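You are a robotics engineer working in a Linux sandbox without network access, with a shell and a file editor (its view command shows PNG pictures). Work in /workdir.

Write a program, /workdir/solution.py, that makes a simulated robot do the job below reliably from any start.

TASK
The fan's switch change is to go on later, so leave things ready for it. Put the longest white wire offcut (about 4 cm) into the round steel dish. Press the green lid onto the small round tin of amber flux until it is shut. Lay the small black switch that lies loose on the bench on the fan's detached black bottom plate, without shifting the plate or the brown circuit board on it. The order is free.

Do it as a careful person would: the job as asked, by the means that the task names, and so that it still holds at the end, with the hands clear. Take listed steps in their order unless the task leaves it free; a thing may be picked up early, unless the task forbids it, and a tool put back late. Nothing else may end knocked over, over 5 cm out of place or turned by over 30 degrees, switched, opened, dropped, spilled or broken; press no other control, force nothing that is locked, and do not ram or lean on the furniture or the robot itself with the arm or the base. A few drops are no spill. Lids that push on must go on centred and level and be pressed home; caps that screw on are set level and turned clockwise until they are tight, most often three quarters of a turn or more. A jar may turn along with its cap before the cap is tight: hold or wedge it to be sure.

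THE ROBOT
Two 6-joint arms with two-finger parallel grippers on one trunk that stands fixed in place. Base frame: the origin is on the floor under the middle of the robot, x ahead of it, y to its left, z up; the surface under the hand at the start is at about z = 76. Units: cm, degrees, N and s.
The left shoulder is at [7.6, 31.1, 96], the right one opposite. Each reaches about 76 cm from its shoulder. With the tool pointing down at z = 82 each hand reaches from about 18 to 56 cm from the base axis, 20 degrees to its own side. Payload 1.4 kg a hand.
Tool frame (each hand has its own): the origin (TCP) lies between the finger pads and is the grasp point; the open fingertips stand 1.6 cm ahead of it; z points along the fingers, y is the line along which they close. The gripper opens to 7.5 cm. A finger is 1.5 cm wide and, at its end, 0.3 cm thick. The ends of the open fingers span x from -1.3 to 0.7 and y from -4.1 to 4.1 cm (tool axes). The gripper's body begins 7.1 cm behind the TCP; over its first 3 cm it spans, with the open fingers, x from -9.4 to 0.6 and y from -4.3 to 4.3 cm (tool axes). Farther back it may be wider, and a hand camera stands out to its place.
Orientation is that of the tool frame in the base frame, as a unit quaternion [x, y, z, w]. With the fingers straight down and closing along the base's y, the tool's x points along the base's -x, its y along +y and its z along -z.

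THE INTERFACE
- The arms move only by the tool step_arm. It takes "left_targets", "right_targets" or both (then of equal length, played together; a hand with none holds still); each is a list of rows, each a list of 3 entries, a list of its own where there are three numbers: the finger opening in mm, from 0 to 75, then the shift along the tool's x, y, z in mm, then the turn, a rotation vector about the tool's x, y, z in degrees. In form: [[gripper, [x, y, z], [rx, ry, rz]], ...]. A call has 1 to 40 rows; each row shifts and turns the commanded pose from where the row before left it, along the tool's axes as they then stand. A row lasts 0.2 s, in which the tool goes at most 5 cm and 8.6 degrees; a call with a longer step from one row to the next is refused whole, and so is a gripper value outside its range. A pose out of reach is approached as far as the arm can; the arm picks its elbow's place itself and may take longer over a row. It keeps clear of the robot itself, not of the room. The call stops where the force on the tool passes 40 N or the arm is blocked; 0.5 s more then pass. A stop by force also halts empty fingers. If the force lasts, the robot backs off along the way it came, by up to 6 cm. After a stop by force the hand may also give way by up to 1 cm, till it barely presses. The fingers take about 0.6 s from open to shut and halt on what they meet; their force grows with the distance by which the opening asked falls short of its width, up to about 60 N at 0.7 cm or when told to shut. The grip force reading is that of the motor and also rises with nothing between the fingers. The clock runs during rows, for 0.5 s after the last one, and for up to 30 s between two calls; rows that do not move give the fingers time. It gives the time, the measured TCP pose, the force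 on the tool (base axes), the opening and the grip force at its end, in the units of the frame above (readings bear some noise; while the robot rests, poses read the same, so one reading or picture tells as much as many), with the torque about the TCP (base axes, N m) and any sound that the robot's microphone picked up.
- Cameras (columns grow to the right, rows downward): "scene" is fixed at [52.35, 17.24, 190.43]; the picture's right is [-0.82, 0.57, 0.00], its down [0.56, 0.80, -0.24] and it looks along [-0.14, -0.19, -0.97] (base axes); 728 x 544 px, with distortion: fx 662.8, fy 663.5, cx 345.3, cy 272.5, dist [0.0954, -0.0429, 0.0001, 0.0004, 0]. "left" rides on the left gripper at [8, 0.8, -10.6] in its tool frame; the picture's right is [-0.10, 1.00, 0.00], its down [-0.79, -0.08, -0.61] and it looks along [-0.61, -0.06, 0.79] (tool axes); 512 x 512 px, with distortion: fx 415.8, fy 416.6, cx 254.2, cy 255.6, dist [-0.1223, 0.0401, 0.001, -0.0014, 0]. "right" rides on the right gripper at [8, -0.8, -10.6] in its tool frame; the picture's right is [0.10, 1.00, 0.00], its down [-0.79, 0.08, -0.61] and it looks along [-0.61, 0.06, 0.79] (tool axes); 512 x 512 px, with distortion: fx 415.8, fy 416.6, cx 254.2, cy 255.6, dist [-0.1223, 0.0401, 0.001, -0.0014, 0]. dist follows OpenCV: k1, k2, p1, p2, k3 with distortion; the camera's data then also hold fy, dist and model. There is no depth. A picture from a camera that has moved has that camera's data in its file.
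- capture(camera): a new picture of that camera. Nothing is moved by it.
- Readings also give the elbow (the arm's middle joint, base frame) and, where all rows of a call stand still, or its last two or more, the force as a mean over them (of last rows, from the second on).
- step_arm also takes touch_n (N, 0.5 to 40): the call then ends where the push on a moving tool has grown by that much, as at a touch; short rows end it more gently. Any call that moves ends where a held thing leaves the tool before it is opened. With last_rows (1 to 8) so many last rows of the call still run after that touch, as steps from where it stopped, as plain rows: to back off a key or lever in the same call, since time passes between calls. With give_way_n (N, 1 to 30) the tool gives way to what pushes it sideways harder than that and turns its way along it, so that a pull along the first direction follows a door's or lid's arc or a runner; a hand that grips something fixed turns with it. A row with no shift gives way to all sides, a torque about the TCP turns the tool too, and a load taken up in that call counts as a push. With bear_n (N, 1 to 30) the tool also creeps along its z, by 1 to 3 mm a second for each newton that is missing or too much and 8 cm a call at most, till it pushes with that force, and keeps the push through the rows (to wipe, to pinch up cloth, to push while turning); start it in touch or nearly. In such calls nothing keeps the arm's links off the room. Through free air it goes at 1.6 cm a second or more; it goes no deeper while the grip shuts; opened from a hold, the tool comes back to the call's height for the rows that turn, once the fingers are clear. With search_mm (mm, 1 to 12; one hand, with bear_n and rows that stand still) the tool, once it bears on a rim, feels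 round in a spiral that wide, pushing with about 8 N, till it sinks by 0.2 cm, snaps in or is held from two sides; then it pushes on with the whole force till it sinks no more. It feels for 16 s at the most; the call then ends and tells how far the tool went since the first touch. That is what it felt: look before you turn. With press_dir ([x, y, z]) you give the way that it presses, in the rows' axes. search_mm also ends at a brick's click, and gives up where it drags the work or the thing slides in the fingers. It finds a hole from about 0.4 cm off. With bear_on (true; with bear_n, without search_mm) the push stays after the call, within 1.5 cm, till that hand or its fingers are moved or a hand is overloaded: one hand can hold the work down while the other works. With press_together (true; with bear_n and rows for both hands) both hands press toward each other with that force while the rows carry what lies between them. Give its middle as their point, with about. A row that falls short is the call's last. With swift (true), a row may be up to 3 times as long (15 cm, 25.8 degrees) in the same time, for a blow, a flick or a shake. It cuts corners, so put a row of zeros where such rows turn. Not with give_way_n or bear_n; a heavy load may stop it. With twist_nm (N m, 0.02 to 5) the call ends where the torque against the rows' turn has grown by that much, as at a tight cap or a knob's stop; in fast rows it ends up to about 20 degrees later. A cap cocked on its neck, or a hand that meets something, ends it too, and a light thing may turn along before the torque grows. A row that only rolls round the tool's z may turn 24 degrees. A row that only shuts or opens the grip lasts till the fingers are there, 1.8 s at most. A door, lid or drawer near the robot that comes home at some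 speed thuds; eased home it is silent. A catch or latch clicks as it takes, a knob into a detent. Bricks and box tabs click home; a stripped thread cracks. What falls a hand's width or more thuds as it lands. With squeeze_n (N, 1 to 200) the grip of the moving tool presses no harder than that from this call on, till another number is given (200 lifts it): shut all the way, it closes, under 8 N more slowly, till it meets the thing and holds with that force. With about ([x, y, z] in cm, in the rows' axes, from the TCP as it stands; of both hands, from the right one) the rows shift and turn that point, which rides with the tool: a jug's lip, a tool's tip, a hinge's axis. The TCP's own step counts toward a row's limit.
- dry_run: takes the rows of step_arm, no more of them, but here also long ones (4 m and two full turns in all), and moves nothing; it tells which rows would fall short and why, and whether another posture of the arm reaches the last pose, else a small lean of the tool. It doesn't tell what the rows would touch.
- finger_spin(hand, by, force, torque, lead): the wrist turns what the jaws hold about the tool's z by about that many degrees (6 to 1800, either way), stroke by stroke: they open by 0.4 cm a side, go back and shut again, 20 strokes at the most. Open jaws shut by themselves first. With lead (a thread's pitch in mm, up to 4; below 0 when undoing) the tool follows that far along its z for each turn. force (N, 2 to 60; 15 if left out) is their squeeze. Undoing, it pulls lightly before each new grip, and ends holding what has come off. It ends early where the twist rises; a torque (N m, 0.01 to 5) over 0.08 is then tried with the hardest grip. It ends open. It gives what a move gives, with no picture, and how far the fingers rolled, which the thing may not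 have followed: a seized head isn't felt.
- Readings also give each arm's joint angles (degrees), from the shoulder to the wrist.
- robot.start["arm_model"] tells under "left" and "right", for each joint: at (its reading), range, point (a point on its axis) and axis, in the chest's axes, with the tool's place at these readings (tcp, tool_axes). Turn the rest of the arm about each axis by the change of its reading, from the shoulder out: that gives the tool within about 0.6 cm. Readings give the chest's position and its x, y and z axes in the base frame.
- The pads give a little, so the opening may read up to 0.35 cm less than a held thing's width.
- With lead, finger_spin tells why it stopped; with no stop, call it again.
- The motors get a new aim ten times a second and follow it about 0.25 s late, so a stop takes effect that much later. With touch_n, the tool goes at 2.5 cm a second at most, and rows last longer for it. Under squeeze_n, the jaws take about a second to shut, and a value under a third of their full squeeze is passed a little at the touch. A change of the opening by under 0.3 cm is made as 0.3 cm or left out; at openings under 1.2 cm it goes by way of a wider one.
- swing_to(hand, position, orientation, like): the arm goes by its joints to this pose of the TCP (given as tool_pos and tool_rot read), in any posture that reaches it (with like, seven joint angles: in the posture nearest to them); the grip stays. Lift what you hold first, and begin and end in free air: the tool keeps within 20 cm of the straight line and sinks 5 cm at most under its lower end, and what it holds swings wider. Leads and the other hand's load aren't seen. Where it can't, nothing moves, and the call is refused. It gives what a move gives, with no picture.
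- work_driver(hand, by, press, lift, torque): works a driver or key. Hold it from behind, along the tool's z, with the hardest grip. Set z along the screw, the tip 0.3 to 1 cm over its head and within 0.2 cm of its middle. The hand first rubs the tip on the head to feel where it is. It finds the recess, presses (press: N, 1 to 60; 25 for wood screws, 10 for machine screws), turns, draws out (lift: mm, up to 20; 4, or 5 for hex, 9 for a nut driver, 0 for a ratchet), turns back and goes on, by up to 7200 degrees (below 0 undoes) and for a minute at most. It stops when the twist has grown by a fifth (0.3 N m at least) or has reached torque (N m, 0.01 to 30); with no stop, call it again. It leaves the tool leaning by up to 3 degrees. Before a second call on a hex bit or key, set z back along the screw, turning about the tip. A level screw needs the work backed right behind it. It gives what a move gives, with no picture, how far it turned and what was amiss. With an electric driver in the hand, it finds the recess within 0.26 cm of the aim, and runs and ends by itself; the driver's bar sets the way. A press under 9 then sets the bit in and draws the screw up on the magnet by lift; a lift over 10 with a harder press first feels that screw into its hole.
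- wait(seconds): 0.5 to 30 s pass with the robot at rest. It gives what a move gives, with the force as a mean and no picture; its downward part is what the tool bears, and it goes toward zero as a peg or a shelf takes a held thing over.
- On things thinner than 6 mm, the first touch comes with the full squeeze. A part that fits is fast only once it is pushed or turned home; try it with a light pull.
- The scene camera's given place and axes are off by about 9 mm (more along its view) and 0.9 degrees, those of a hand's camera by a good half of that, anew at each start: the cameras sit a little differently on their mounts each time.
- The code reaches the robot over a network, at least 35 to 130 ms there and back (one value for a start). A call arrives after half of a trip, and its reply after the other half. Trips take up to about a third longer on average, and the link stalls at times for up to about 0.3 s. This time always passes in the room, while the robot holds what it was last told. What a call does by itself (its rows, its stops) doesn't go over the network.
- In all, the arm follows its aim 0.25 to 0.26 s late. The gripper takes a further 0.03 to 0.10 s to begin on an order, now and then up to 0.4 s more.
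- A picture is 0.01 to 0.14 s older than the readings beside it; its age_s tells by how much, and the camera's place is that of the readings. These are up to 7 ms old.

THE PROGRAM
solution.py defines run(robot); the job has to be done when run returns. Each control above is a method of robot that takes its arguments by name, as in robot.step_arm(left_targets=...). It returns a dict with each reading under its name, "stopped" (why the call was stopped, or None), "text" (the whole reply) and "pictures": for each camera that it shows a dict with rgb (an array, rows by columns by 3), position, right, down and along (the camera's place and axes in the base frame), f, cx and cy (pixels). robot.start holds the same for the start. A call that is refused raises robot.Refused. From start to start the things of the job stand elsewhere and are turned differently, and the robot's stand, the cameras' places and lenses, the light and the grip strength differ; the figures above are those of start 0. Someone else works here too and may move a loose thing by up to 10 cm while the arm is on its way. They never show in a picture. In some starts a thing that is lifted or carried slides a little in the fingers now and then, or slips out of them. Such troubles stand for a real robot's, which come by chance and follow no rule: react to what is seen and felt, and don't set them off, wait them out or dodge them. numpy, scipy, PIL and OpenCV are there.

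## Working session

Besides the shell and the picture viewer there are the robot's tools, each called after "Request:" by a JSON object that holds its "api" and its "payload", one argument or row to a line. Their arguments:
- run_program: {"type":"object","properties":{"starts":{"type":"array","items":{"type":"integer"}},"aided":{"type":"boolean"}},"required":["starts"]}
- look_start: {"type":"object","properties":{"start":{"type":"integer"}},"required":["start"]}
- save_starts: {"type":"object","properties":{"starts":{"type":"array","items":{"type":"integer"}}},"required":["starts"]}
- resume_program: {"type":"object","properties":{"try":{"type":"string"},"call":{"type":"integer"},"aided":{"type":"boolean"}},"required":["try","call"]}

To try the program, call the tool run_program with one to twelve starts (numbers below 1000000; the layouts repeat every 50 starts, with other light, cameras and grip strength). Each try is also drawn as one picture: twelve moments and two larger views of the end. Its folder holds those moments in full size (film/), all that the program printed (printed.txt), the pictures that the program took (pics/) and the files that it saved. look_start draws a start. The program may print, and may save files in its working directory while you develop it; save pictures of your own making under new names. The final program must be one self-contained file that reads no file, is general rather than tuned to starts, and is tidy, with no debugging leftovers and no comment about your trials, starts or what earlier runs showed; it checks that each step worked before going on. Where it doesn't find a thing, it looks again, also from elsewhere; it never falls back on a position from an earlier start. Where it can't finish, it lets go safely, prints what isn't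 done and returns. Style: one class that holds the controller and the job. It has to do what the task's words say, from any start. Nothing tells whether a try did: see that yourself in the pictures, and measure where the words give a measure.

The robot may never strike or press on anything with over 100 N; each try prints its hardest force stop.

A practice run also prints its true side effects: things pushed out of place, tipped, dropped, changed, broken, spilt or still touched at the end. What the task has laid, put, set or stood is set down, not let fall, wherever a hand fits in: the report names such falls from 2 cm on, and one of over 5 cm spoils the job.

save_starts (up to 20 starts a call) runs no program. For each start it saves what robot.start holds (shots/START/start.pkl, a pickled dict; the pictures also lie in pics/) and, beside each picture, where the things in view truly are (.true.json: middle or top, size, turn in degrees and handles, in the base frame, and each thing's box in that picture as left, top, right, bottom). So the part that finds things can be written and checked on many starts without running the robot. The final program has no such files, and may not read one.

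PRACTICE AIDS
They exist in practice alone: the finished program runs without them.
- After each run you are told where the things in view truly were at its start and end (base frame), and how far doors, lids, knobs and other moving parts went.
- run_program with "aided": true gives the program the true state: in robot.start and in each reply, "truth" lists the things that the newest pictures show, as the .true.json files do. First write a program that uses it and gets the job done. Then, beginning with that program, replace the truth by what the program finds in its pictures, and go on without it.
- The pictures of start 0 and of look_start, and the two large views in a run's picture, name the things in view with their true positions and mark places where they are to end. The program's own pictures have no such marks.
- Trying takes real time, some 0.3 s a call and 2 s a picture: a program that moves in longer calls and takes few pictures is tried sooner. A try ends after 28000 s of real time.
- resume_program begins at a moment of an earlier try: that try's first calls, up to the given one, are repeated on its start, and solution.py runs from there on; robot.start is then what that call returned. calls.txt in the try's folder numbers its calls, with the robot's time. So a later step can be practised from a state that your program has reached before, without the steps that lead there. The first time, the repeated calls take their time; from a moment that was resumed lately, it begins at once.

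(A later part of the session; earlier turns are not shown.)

Request:
{"api": "run_program", "payload": {
  "starts": [3,4,5,9,10,11],
  "aided": true
}}

```text
start 3: the program ran to its end; ended at 166 s after 169 calls; force stops 0; side effects: none; picture: runs/010_start3/film.png
truly, at the start (base frame, cm): white wire offcut middle [43.1, 5.4, 76.2], turned 165.0 degrees; screw dish middle [55.0, 27.0, 78.1], turned -90.0 degrees; flux tin lid middle [26.4, -7.2, 76.4], turned -38.0 degrees; flux tin middle [32.0, 21.2, 76.9], turned -120.0 degrees; new power switch middle [37.1, -9.4, 76.7], turned 15.0 degrees; fan bottom plate middle [60.4, -6.4, 78.7], turned -68.0 degrees; new power switch button middle [38.7, -9.0, 76.4], slid to -0.0 (shut 0.0, open 0.3); torch charging plug middle [28.8, -30.1, 79.7], turned -90.0 degrees; torch slider middle [23.1, -30.5, 79.2], slid to 0.0 (shut 0.0, open 0.7); yellow torch middle [24.9, -30.5, 77.5], turned -90.0 degrees; teal cross screwdriver middle [64.3, 21.2, 77.4], turned 38.0 degrees; soldering iron switch middle [24.9, -38.5, 80.0], turned to -12.0 degrees (shut -12.0, open 12.0); red meter lead middle [50.3, 45.4, 76.3]; power strip switch middle [34.1, -38.5, 80.0], turned to 12.0 degrees (shut -12.0, open 12.0); worn power switch button middle [58.1, -17.8, 80.7], slid to -0.0 (shut 0.0, open 0.3); worn power switch middle [58.9, -16.4, 80.5], turned -118.0 degrees
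truly, at the end (base frame, cm): white wire offcut middle [54.2, 27.3, 77.6], turned 176.0 degrees; screw dish middle [55.0, 27.0, 78.1], turned -90.0 degrees; flux tin lid middle [32.0, 21.2, 77.6], turned 6.0 degrees; flux tin middle [32.0, 21.2, 76.9], turned -120.0 degrees; new power switch middle [54.8, -3.7, 80.7], turned 30.0 degrees; fan bottom plate middle [60.4, -6.4, 78.7], turned -68.0 degrees; soldering iron plug middle [25.3, -45.8, 81.0], turned -90.0 degrees; power strip plug middle [34.3, -45.8, 81.0], turned -90.0 degrees; soldering iron switch middle [24.9, -38.5, 80.0], turned to -12.0 degrees (shut -12.0, open 12.0); power strip switch middle [34.1, -38.5, 80.0], turned to 12.0 degrees (shut -12.0, open 12.0); torch charging plug middle [28.8, -30.1, 79.7], turned -90.0 degrees; torch slider middle [23.1, -30.5, 79.2], slid to 0.0 (shut 0.0, open 0.7); yellow torch middle [24.9, -30.5, 77.5], turned -90.0 degrees; power strip cord middle [44.5, -38.5, 79.0]; red meter lead middle [50.3, 45.4, 76.3]; soldering iron cord middle [36.4, -49.6, 66.2]
truly, parts that move: new power switch button slides from 0 (shut) to 3 (open) mm: -0 at the start, -0 to -0 on the way, -0 at the end; torch slider slides from 0 (shut) to 7 (open) mm: 0 at the start, 0 to 0 on the way, 0 at the end; soldering iron switch turns from -12 (shut) to 12 (open) degrees: -12 at the start, -12 to -12 on the way, -12 at the end; power strip switch turns from -12 (shut) to 12 (open) degrees: 12 at the start, 12 to 12 on the way, 12 at the end; worn power switch button slides from 0 (shut) to 3 (open) mm: -0 at the start, -0 to -0 on the way, -0 at the end; fan speed slider slides from 0 (shut) to 5 (open) mm: 0 at the start, 0 to 0 on the way, 0 at the end; night lamp slider slides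 from 0 (shut) to 5 (open) mm: 0 at the start, 0 to 0 on the way, 0 at the end
Done.
[] t 165.6 calls 170 real 157

start 4: the program ran to its end; ended at 193 s after 183 calls; force stops 0; side effects: none; picture: runs/010_start4/film.png
truly, at the start (base frame, cm): white wire offcut middle [36.5, 5.1, 76.2], turned 66.0 degrees; screw dish middle [55.0, 22.0, 78.1], turned -90.0 degrees; flux tin lid middle [37.3, -1.2, 76.4], turned -94.0 degrees; flux tin middle [37.5, 12.8, 76.9], turned 112.0 degrees; new power switch middle [30.4, -4.3, 76.7], turned -113.0 degrees; fan bottom plate middle [60.4, -11.4, 78.7], turned -68.0 degrees; new power switch button middle [29.8, -5.8, 76.4], slid to -0.0 (shut 0.0, open 0.3); torch charging plug middle [28.8, -35.1, 79.7], turned -90.0 degrees; yellow torch middle [24.9, -35.5, 77.5], turned -90.0 degrees; worn power switch button middle [58.1, -22.8, 80.7], slid to -0.0 (shut 0.0, open 0.3); worn power switch middle [58.9, -21.4, 80.5], turned -118.0 degrees; red battery connector middle [61.1, -12.2, 80.7], turned -68.0 degrees; fan speed slider middle [60.5, -21.9, 81.2], slid to 0.0 (shut 0.0, open 0.5); red battery wire middle [62.3, -11.0, 81.5]; black battery wire middle [61.1, -8.9, 79.6]; fan control board middle [61.9, -17.9, 80.7], turned -118.0 degrees
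truly, at the end (base frame, cm): white wire offcut middle [54.1, 22.5, 77.6], turned 166.0 degrees; screw dish middle [55.0, 22.0, 78.1], turned -90.0 degrees; flux tin lid middle [37.5, 12.8, 77.6], turned -76.0 degrees; flux tin middle [37.5, 12.8, 76.9], turned 112.0 degrees; new power switch middle [55.4, -8.6, 80.7], turned -152.0 degrees; fan bottom plate middle [60.4, -11.4, 78.7], turned -68.0 degrees; soldering iron plug middle [25.3, -50.8, 81.0], turned -90.0 degrees; soldering iron switch middle [24.9, -43.5, 80.0], turned to -12.0 degrees (shut -12.0, open 12.0); power strip plug middle [34.3, -50.8, 81.0], turned -90.0 degrees; power strip switch middle [34.0, -43.5, 80.0], turned to 12.0 degrees (shut -12.0, open 12.0); torch charging plug middle [28.8, -35.1, 79.7], turned -90.0 degrees; torch slider middle [23.1, -35.5, 79.2], slid to 0.0 (shut 0.0, open 0.7); yellow torch middle [24.9, -35.5, 77.5], turned -90.0 degrees; power strip cord middle [44.5, -43.5, 79.0]; red meter lead middle [50.3, 40.4, 76.3]; charger lead middle [51.5, -36.1, 77.8]
truly, parts that move: new power switch button slides from 0 (shut) to 3 (open) mm: -0 at the start, -0 to 0.1 on the way, -0 at the end; worn power switch button slides from 0 (shut) to 3 (open) mm: -0 at the start, -0 to -0 on the way, -0 at the end; fan speed slider slides from 0 (shut) to 5 (open) mm: 0 at the start, 0 to 0 on the way, 0 at the end; soldering iron switch turns from -12 (shut) to 12 (open) degrees: -12 at the start, -12 to -12 on the way, -12 at the end; power strip switch turns from -12 (shut) to 12 (open) degrees: 12 at the start, 12 to 12 on the way, 12 at the end; torch slider slides from 0 (shut) to 7 (open) mm: 0 at the start, 0 to 0 on the way, 0 at the end; night lamp slider slides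 from 0 (shut) to 5 (open) mm: 0 at the start, 0 to 0 on the way, 0 at the end
Done.
[] t 193.3 calls 184 real 179

start 5: the program ran to its end; ended at 409 s after 361 calls; force stops 0; side effects: none; picture: runs/010_start5/film.png
truly, at the start (base frame, cm): white wire offcut middle [49.7, 21.5, 76.2], turned 131.0 degrees; screw dish middle [60.0, 27.0, 78.1], turned -90.0 degrees; flux tin lid middle [35.1, -14.2, 76.4], turned 58.0 degrees; flux tin middle [32.1, 24.2, 76.9], turned -53.0 degrees; new power switch middle [48.0, -18.7, 76.7], turned 152.0 degrees; fan bottom plate middle [65.4, -6.4, 78.7], turned -68.0 degrees; torch charging plug middle [33.8, -30.1, 79.7], turned -90.0 degrees; yellow torch middle [29.9, -30.5, 77.5], turned -90.0 degrees; new power switch button middle [46.6, -18.0, 76.4], slid to -0.0 (shut 0.0, open 0.3); teal cross screwdriver middle [69.3, 21.2, 77.4], turned 38.0 degrees; red meter lead middle [55.3, 45.4, 76.3]; solder wire middle [69.8, 17.5, 76.7]; worn power switch button middle [63.1, -17.8, 80.7], slid to -0.0 (shut 0.0, open 0.3); worn power switch middle [63.9, -16.4, 80.5], turned -118.0 degrees; power strip cord middle [49.5, -38.5, 79.0]; charger lead middle [56.5, -31.1, 77.8]
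truly, at the end (base frame, cm): white wire offcut middle [59.2, 27.1, 77.6], turned 174.0 degrees; screw dish middle [60.0, 27.0, 78.1], turned -90.0 degrees; flux tin lid middle [32.1, 24.2, 77.6], turned 103.0 degrees; flux tin middle [32.1, 24.2, 76.9], turned -53.0 degrees; new power switch middle [48.0, -18.7, 76.7], turned 152.0 degrees; fan bottom plate middle [65.4, -6.4, 78.7], turned -68.0 degrees; soldering iron plug middle [30.3, -45.8, 81.0], turned -90.0 degrees; soldering iron switch middle [29.9, -38.5, 80.0], turned to -12.0 degrees (shut -12.0, open 12.0); power strip plug middle [39.3, -45.8, 81.0], turned -90.0 degrees; power strip switch middle [39.1, -38.5, 80.0], turned to 12.0 degrees (shut -12.0, open 12.0); torch slider middle [28.1, -30.5, 79.2], slid to 0.0 (shut 0.0, open 0.7); torch charging plug middle [33.8, -30.1, 79.7], turned -90.0 degrees; yellow torch middle [29.9, -30.5, 77.5], turned -90.0 degrees; power strip cord middle [49.5, -38.5, 79.0]; soldering iron cord middle [41.4, -49.6, 66.2]; red meter lead middle [55.3, 45.4, 76.3]
truly, parts that move: new power switch button slides from 0 (shut) to 3 (open) mm: -0 at the start, -0 to -0 on the way, -0 at the end; worn power switch button slides from 0 (shut) to 3 (open) mm: -0 at the start, -0 to -0 on the way, -0 at the end; voltmeter dial turns from 0 (shut) to 90 (open) degrees: 0 at the start, 0 to 0 on the way, 0 at the end; fan speed slider slides from 0 (shut) to 5 (open) mm: 0 at the start, 0 to 0 on the way, 0 at the end; night lamp slider slides from 0 (shut) to 5 (open) mm: 0 at the start, 0 to 0 on the way, 0 at the end; torch slider slides from 0 (shut) to 7 (open) mm: 0 at the start, 0 to 0 on the way, 0 at the end; soldering iron switch turns from -12 (shut) to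 12 (open) degrees: -12 at the start, -12 to -12 on the way, -12 at the end; power strip switch turns from -12 (shut) to 12 (open) degrees: 12 at the start, 12 to 12 on the way, 12 at the end
Not done: the switch is not on the bottom plate (the switch isn't where it was)
["10:the wire isn't where it was", "34:the switch isn't where it was", "40:the lid isn't where it was", "93:the switch isn't where it was", "99:the lid isn't where it was", "105:the switch isn't where it was", "247:the fingers didn't come down round the switch", "271:the switch isn't where it was", "277:the switch isn't where it was", "283:the switch isn't where it was", "359:the switch isn't where it was"] t 409.3 calls 362 real 360

start 9: the program ran to its end; ended at 254 s after 213 calls; force stops 0; side effects: none; picture: runs/010_start9/film.png
truly, at the start (base frame, cm): white wire offcut middle [45.9, 12.1, 76.2], turned -80.0 degrees; screw dish middle [55.0, 17.0, 78.1], turned -90.0 degrees; flux tin lid middle [30.7, -11.7, 76.4], turned -54.0 degrees; flux tin middle [30.2, 3.7, 76.9], turned 115.0 degrees; new power switch middle [44.6, -29.5, 76.7], turned 32.0 degrees; fan bottom plate middle [60.4, -16.4, 78.7], turned -68.0 degrees; new power switch button middle [45.9, -28.7, 76.4], slid to -0.0 (shut 0.0, open 0.3); torch charging plug middle [28.8, -40.1, 79.7], turned -90.0 degrees; torch slider middle [23.1, -40.5, 79.2], slid to 0.0 (shut 0.0, open 0.7); yellow torch middle [24.9, -40.5, 77.5], turned -90.0 degrees; worn power switch button middle [58.1, -27.8, 80.7], slid to -0.0 (shut 0.0, open 0.3); worn power switch middle [58.9, -26.4, 80.5], turned -118.0 degrees; red meter lead middle [50.3, 35.4, 76.3]; fan speed slider middle [60.5, -26.9, 81.2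], slid to 0.0 (shut 0.0, open 0.5); red battery connector middle [61.1, -17.2, 80.7], turned -68.0 degrees; fan control board middle [61.9, -22.9, 80.7], turned -118.0 degrees
truly, at the end (base frame, cm): white wire offcut middle [53.8, 17.1, 77.6], turned -19.0 degrees; screw dish middle [55.0, 17.0, 78.1], turned -90.0 degrees; flux tin lid middle [30.2, 3.6, 77.6], turned -33.0 degrees; new power switch middle [54.8, -13.5, 80.7], turned 15.0 degrees; fan bottom plate middle [60.4, -16.4, 78.7], turned -68.0 degrees; soldering iron switch middle [24.9, -48.5, 80.0], turned to -12.0 degrees (shut -12.0, open 12.0); soldering iron plug middle [25.3, -55.8, 81.0], turned -90.0 degrees; torch charging plug middle [28.8, -40.1, 79.7], turned -90.0 degrees; power strip switch middle [34.0, -48.5, 80.0], turned to 12.0 degrees (shut -12.0, open 12.0); torch slider middle [23.1, -40.5, 79.2], slid to 0.0 (shut 0.0, open 0.7); power strip plug middle [34.3, -55.8, 81.0], turned -90.0 degrees; yellow torch middle [24.9, -40.5, 77.5], turned -90.0 degrees; power strip cord middle [44.5, -48.5, 79.0]; charger lead middle [51.5, -41.1, 77.8]; red meter lead middle [50.3, 35.4, 76.3]; soldering iron cord middle [36.4, -59.6, 66.2]
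truly, parts that move: new power switch button slides from 0 (shut) to 3 (open) mm: -0 at the start, -0 to -0 on the way, -0 at the end; torch slider slides from 0 (shut) to 7 (open) mm: 0 at the start, 0 to 0 on the way, 0 at the end; worn power switch button slides from 0 (shut) to 3 (open) mm: -0 at the start, -0 to -0 on the way, -0 at the end; fan speed slider slides from 0 (shut) to 5 (open) mm: 0 at the start, 0 to 0 on the way, 0 at the end; voltmeter dial turns from 0 (shut) to 90 (open) degrees: 0 at the start, 0 to 0 on the way, 0 at the end; soldering iron switch turns from -12 (shut) to 12 (open) degrees: -12 at the start, -12 to -12 on the way, -12 at the end; power strip switch turns from -12 (shut) to 12 (open) degrees: 12 at the start, 12 to 12 on the way, 12 at the end; night lamp slider slides from 0 (shut) to 5 (open) mm: 0 at the start, 0 to 0 on the way, 0 at the end
Done.
["10:the wire isn't where it was", "67:the lid isn't where it was", "116:the lid isn't where it was", "122:the lid isn't where it was"] t 253.5 calls 214 real 223

start 10: the program ran to its end; ended at 396 s after 401 calls; force stops 0; side effects: none; picture: runs/010_start10/film.png
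truly, at the start (base frame, cm): white wire offcut middle [38.8, 19.1, 76.2], turned 11.0 degrees; screw dish middle [55.0, 27.0, 78.1], turned -90.0 degrees; flux tin lid middle [27.5, 1.6, 76.4], turned -122.0 degrees; flux tin middle [32.0, 18.8, 76.9], turned -90.0 degrees; new power switch middle [36.7, -6.3, 76.7], turned -109.0 degrees; fan bottom plate middle [60.4, -6.4, 78.7], turned -68.0 degrees; new power switch button middle [36.2, -7.8, 76.4], slid to -0.0 (shut 0.0, open 0.3); torch charging plug middle [28.8, -30.1, 79.7], turned -90.0 degrees; torch slider middle [23.1, -30.5, 79.2], slid to 0.0 (shut 0.0, open 0.7); yellow torch middle [24.9, -30.5, 77.5], turned -90.0 degrees; red meter lead middle [50.3, 45.4, 76.3]; soldering iron switch middle [24.9, -38.5, 80.0], turned to -12.0 degrees (shut -12.0, open 12.0); power strip switch middle [34.1, -38.5, 80.0], turned to 12.0 degrees (shut -12.0, open 12.0); worn power switch middle [58.9, -16.4, 80.5], turned -118.0 degrees; red battery connector middle [61.1, -7.2, 80.7], turned -68.0 degrees; black meter lead middle [52.5, 63.3, 76.3]
truly, at the end (base frame, cm): white wire offcut middle [54.2, 27.5, 77.6], turned -2.0 degrees; screw dish middle [55.0, 27.0, 78.1], turned -90.0 degrees; flux tin lid middle [31.9, 19.0, 77.6], turned -85.0 degrees; flux tin middle [31.9, 19.0, 76.9], turned -89.0 degrees; new power switch middle [56.1, -3.0, 80.7], turned -147.0 degrees; fan bottom plate middle [60.4, -6.4, 78.7], turned -68.0 degrees; soldering iron plug middle [25.3, -45.8, 81.0], turned -90.0 degrees; power strip plug middle [34.3, -45.8, 81.0], turned -90.0 degrees; soldering iron switch middle [24.9, -38.5, 80.0], turned to -12.0 degrees (shut -12.0, open 12.0); power strip switch middle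 [34.1, -38.5, 80.0], turned to 12.0 degrees (shut -12.0, open 12.0); torch slider middle [23.1, -30.5, 79.2], slid to 0.0 (shut 0.0, open 0.7); torch charging plug middle [28.8, -30.1, 79.7], turned -90.0 degrees; yellow torch middle [24.9, -30.5, 77.5], turned -90.0 degrees; power strip cord middle [44.5, -38.5, 79.0]; red meter lead middle [50.3, 45.4, 76.3]; soldering iron cord middle [36.4, -49.6, 66.2]
truly, parts that move: new power switch button slides from 0 (shut) to 3 (open) mm: -0 at the start, -0 to -0 on the way, -0 at the end; torch slider slides from 0 (shut) to 7 (open) mm: 0 at the start, 0 to 0 on the way, 0 at the end; soldering iron switch turns from -12 (shut) to 12 (open) degrees: -12 at the start, -12 to -12 on the way, -12 at the end; power strip switch turns from -12 (shut) to 12 (open) degrees: 12 at the start, 12 to 12 on the way, 12 at the end; night lamp slider slides from 0 (shut) to 5 (open) mm: 0 at the start, 0 to 0 on the way, 0 at the end
Done.
["174:the lid didn't snap home", 'relay', '215:the lid sat askew on the tin', "252:the tin isn't under the lid", "308:the tin isn't under the lid"] t 395.8 calls 402 real 352

start 11: the program ran to its end; ended at 171 s after 165 calls; force stops 0; side effects: none; picture: runs/010_start11/film.png
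truly, at the start (base frame, cm): white wire offcut middle [39.7, 16.9, 76.2], turned -147.0 degrees; screw dish middle [55.0, 22.0, 78.1], turned -90.0 degrees; flux tin lid middle [30.3, -14.8, 76.4], turned -31.0 degrees; flux tin middle [39.5, 7.8, 76.9], turned -131.0 degrees; new power switch middle [36.1, -5.5, 76.7], turned -56.0 degrees; fan bottom plate middle [60.4, -11.4, 78.7], turned -68.0 degrees; new power switch button middle [37.0, -6.8, 76.4], slid to -0.0 (shut 0.0, open 0.3); torch charging plug middle [28.8, -35.1, 79.7], turned -90.0 degrees; torch slider middle [23.1, -35.5, 79.2], slid to 0.0 (shut 0.0, open 0.7); yellow torch middle [24.9, -35.5, 77.5], turned -90.0 degrees; worn power switch button middle [58.1, -22.8, 80.7], slid to -0.0 (shut 0.0, open 0.3); worn power switch middle [58.9, -21.4, 80.5], turned -118.0 degrees; power strip switch middle [34.0, -43.5, 80.0], turned to 12.0 degrees (shut -12.0, open 12.0); soldering iron switch middle [24.9, -43.5, 80.0], turned to -12.0 degrees (shut -12.0, open 12.0); red battery connector middle [61.1, -12.2, 80.7], turned -68.0 degrees; fan speed slider middle [60.5, -21.9, 81.2], slid to 0.0 (shut 0.0, open 0.5)
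truly, at the end (base frame, cm): white wire offcut middle [54.1, 22.4, 77.6], turned 173.0 degrees; screw dish middle [55.0, 22.0, 78.1], turned -90.0 degrees; flux tin lid middle [39.5, 7.8, 77.6], turned -3.0 degrees; flux tin middle [39.5, 7.8, 76.9], turned -131.0 degrees; new power switch middle [55.5, -8.4, 80.7], turned 26.0 degrees; fan bottom plate middle [60.4, -11.4, 78.7], turned -68.0 degrees; soldering iron plug middle [25.3, -50.8, 81.0], turned -90.0 degrees; soldering iron switch middle [24.9, -43.5, 80.0], turned to -12.0 degrees (shut -12.0, open 12.0); power strip plug middle [34.3, -50.8, 81.0], turned -90.0 degrees; power strip switch middle [34.0, -43.5, 80.0], turned to 12.0 degrees (shut -12.0, open 12.0); torch charging plug middle [28.8, -35.1, 79.7], turned -90.0 degrees; torch slider middle [23.1, -35.5, 79.2], slid to 0.0 (shut 0.0, open 0.7); yellow torch middle [24.9, -35.5, 77.5], turned -90.0 degrees; power strip cord middle [44.5, -43.5, 79.0]; red meter lead middle [50.3, 40.4, 76.3]; charger lead middle [51.5, -36.1, 77.8]
truly, parts that move: new power switch button slides from 0 (shut) to 3 (open) mm: -0 at the start, -0 to -0 on the way, -0 at the end; torch slider slides from 0 (shut) to 7 (open) mm: 0 at the start, 0 to 0 on the way, 0 at the end; worn power switch button slides from 0 (shut) to 3 (open) mm: -0 at the start, -0 to -0 on the way, -0 at the end; power strip switch turns from -12 (shut) to 12 (open) degrees: 12 at the start, 12 to 12 on the way, 12 at the end; soldering iron switch turns from -12 (shut) to 12 (open) degrees: -12 at the start, -12 to -12 on the way, -12 at the end; fan speed slider slides from 0 (shut) to 5 (open) mm: 0 at the start, 0 to 0 on the way, 0 at the end; night lamp slider slides from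 0 (shut) to 5 (open) mm: 0 at the start, 0 to 0 on the way, 0 at the end
Done.
[] t 171.4 calls 166 real 159
```

```bash
cd /workdir; cat > tr.sh <<'E'
#!/bin/bash
# tr.sh RUN from to [regex]
awk -v a=$2 -v b=$3 '{split($2,x,"#"); if (x[2]>=a && x[2]<=b) print}' runs/$1/trace.txt | grep -E "${4:-.}" | grep -v tidy_up | sed -E 's/^ *[0-9.]+ //; s/ -> None//; s/  +/ /g; s/\[ /[/g; s/ \]/]/g; s/\.\. \.\. //; /^#[0-9]+ choose/s/ tip.*//' | cut -c1-${5:-220}
E
chmod +x tr.sh; ./tr.sh 010_start5 0 110 "survey|sight|XX|choose right" 260 | head -50
```

```text
#3 survey plate [64.1 -8. 76.] y21 s0.94; dish [59. 25.4 76.] y0 s0.78; lid [33.6 -16. 76.] y0 s0.39; tin [31.2 22.8 76.] y0 s0.97; wire [48.76 20.05 76.] y130 s0.75; switch [46.3 -20.2 76.] y0 s0.14
#6 sight left wire 6.00 -> [49.68 21.35 76.] y133 s0.80 tip [49.01 19.98 85.66] lag 0.66 w 7.49 F 2.0 TRUE [49.7, 21.5, 76.2] y131.0 t0
#8 sight left wire 2.50 -> [49.63 21.47 76.] y133 s0.74 tip [49.65 21.29 84.36] lag 0.36 w 2.03 F -1.1 TRUE [49.7, 21.5, 76.2] y131.0 t0
#10 XX sight Setback("the wire isn't where it was")
#13 survey plate [64.1 -8. 76.] y21 s0.94; dish [59. 25.4 76.] y0 s0.78; lid [33.6 -16. 76.] y0 s0.39; tin [31.2 22.8 76.] y0 s0.98; wire [46.47 26.37 76.] y128 s0.78; switch [46.3 -20.2 76.] y0 s0.14
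#13 choose right switch [46.3 -20.2 85.] -> <14,10,0>
#16 sight right switch 6.00 -> [48.67 -18.14 76.] y155 s0.55 tip [46.43 -20.2 85.64] lag 0.64 w 7.49 F 2.1 TRUE [48.0, -18.7, 76.7] y152.0 t16
#16 choose right plate [62.91 -2.24 80.] -> <26,40,-0>
#16 choose right switch [48.67 -18.14 76.] -> <-25,30,0>
#18 sight right switch 2.50 -> [48.76 -18.37 76.] y155 s0.52 tip [48.56 -18.18 83.8] lag -0.20 w 3.25 F -0.2 TRUE [48.0, -18.7, 76.7] y152.0 t16
#20 sight right switch 2.50 -> [48.63 -18.46 76.] y155 s0.55 tip [48.97 -18.17 81.11] lag 0.61 w 3.25 F 3.1 TRUE [48.0, -18.7, 76.7] y152.0 t16
#22 sight right switch 2.50 -> [48.67 -18.46 76.] y155 s0.44 tip [48.87 -18.22 79.06] lag 0.66 w 3.25 F 3.2 TRUE [48.0, -18.7, 76.7] y152.0 t16
#34 XX sight Setback("the switch isn't where it was")
#37 survey plate [64.1 -8. 76.] y21 s0.94; dish [59. 25.4 76.] y0 s0.78; lid [33.8 -15.8 76.] y0 s0.39; tin [31.2 22.8 76.] y0 s0.96; wire [46.47 26.37 76.] y129 s0.79; switch [52.75 -30.7 76.] y0 s0.14
#40 XX sight Setback("the lid isn't where it was")
#43 survey plate [64.1 -8. 76.] y21 s0.94; dish [59. 25.4 76.] y0 s0.78; lid [33.8 -15.8 76.] y0 s0.39; tin [31.2 22.8 76.] y0 s0.96; wire [46.46 26.37 76.] y128 s0.77; switch [52.75 -30.7 76.] y0 s0.14
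#46 sight left wire 6.00 -> [47.38 27.67 76.] y131 s0.85 tip [46.53 26.37 85.5] lag 0.50 w 7.49 F 1.8 TRUE [47.4, 27.8, 76.2] y129.0 t0
#48 sight left wire 2.50 -> [47.3 27.68 76.] y131 s0.74 tip [47.41 27.54 83.92] lag -0.08 w 1.96 F -0.4 TRUE [47.4, 27.8, 76.2] y129.0 t0
#50 sight left wire 2.50 -> [47.26 27.9 76.] y131 s0.91 tip [47.46 27.64 79.9] lag 0.50 w 1.96 F 1.0 TRUE [47.4, 27.8, 76.2] y129.0 t0
#52 sight left wire 2.50 -> [47.25 27.93 76.] y131 s0.93 tip [47.46 27.77 77.83] lag 0.53 w 1.96 F 0.8 TRUE [47.4, 27.8, 76.2] y129.0 t0
#63 sight left wire 2.50 -0.22 -> [47.3 27.91 76.] y132 s0.85 tip [47.24 27.94 76.01] lag 1.21 w 1.96 F 6.0 TRUE [47.4, 27.8, 76.2] y129.0 t0
#70 sight left dish 5.00 -> [60.12 27.1 76.] y0 s0.66 tip [56.79 26.93 82.69] lag 0.39 w 0.32 F 0.9 TRUE [60.0, 27.0, 78.1] y-90.0 t0
#90 survey plate [64.1 -8. 76.] y21 s0.94; dish [59. 25.4 76.] y0 s0.77; lid [33.8 -15.8 76.] y0 s0.39; tin [31.2 22.8 76.] y0 s0.98; switch [52.75 -30.7 76.] y0 s0.14
#90 choose right switch [52.75 -30.7 85.] -> <-1,10,0>
#93 XX sight Setback("the switch isn't where it was")
#96 survey plate [64.1 -8. 76.] y21 s0.94; dish [59. 25.4 76.] y0 s0.77; lid [33.8 -15.8 76.] y0 s0.39; tin [31.2 22.8 76.] y0 s0.99; switch [22.15 -18.25 76.] y0 s0.14
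#99 XX sight Setback("the lid isn't where it was")
#102 survey plate [64.1 -8. 76.] y21 s0.94; dish [59. 25.4 76.] y0 s0.77; lid [33.8 -15.8 76.] y0 s0.39; tin [31.2 22.8 76.] y0 s0.99; switch [22.15 -18.25 76.] y0 s0.13
#102 choose right switch [22.15 -18.25 85.] -> <36,0,0>
#105 XX sight Setback("the switch isn't where it was")
#108 survey plate [64.1 -8. 76.] y21 s0.94; dish [59. 25.4 76.] y0 s0.77; lid [33.8 -15.8 76.] y0 s0.39; tin [31.2 22.8 76.] y0 s0.98; switch [22.6 -0.25 76.] y0 s0.10
```

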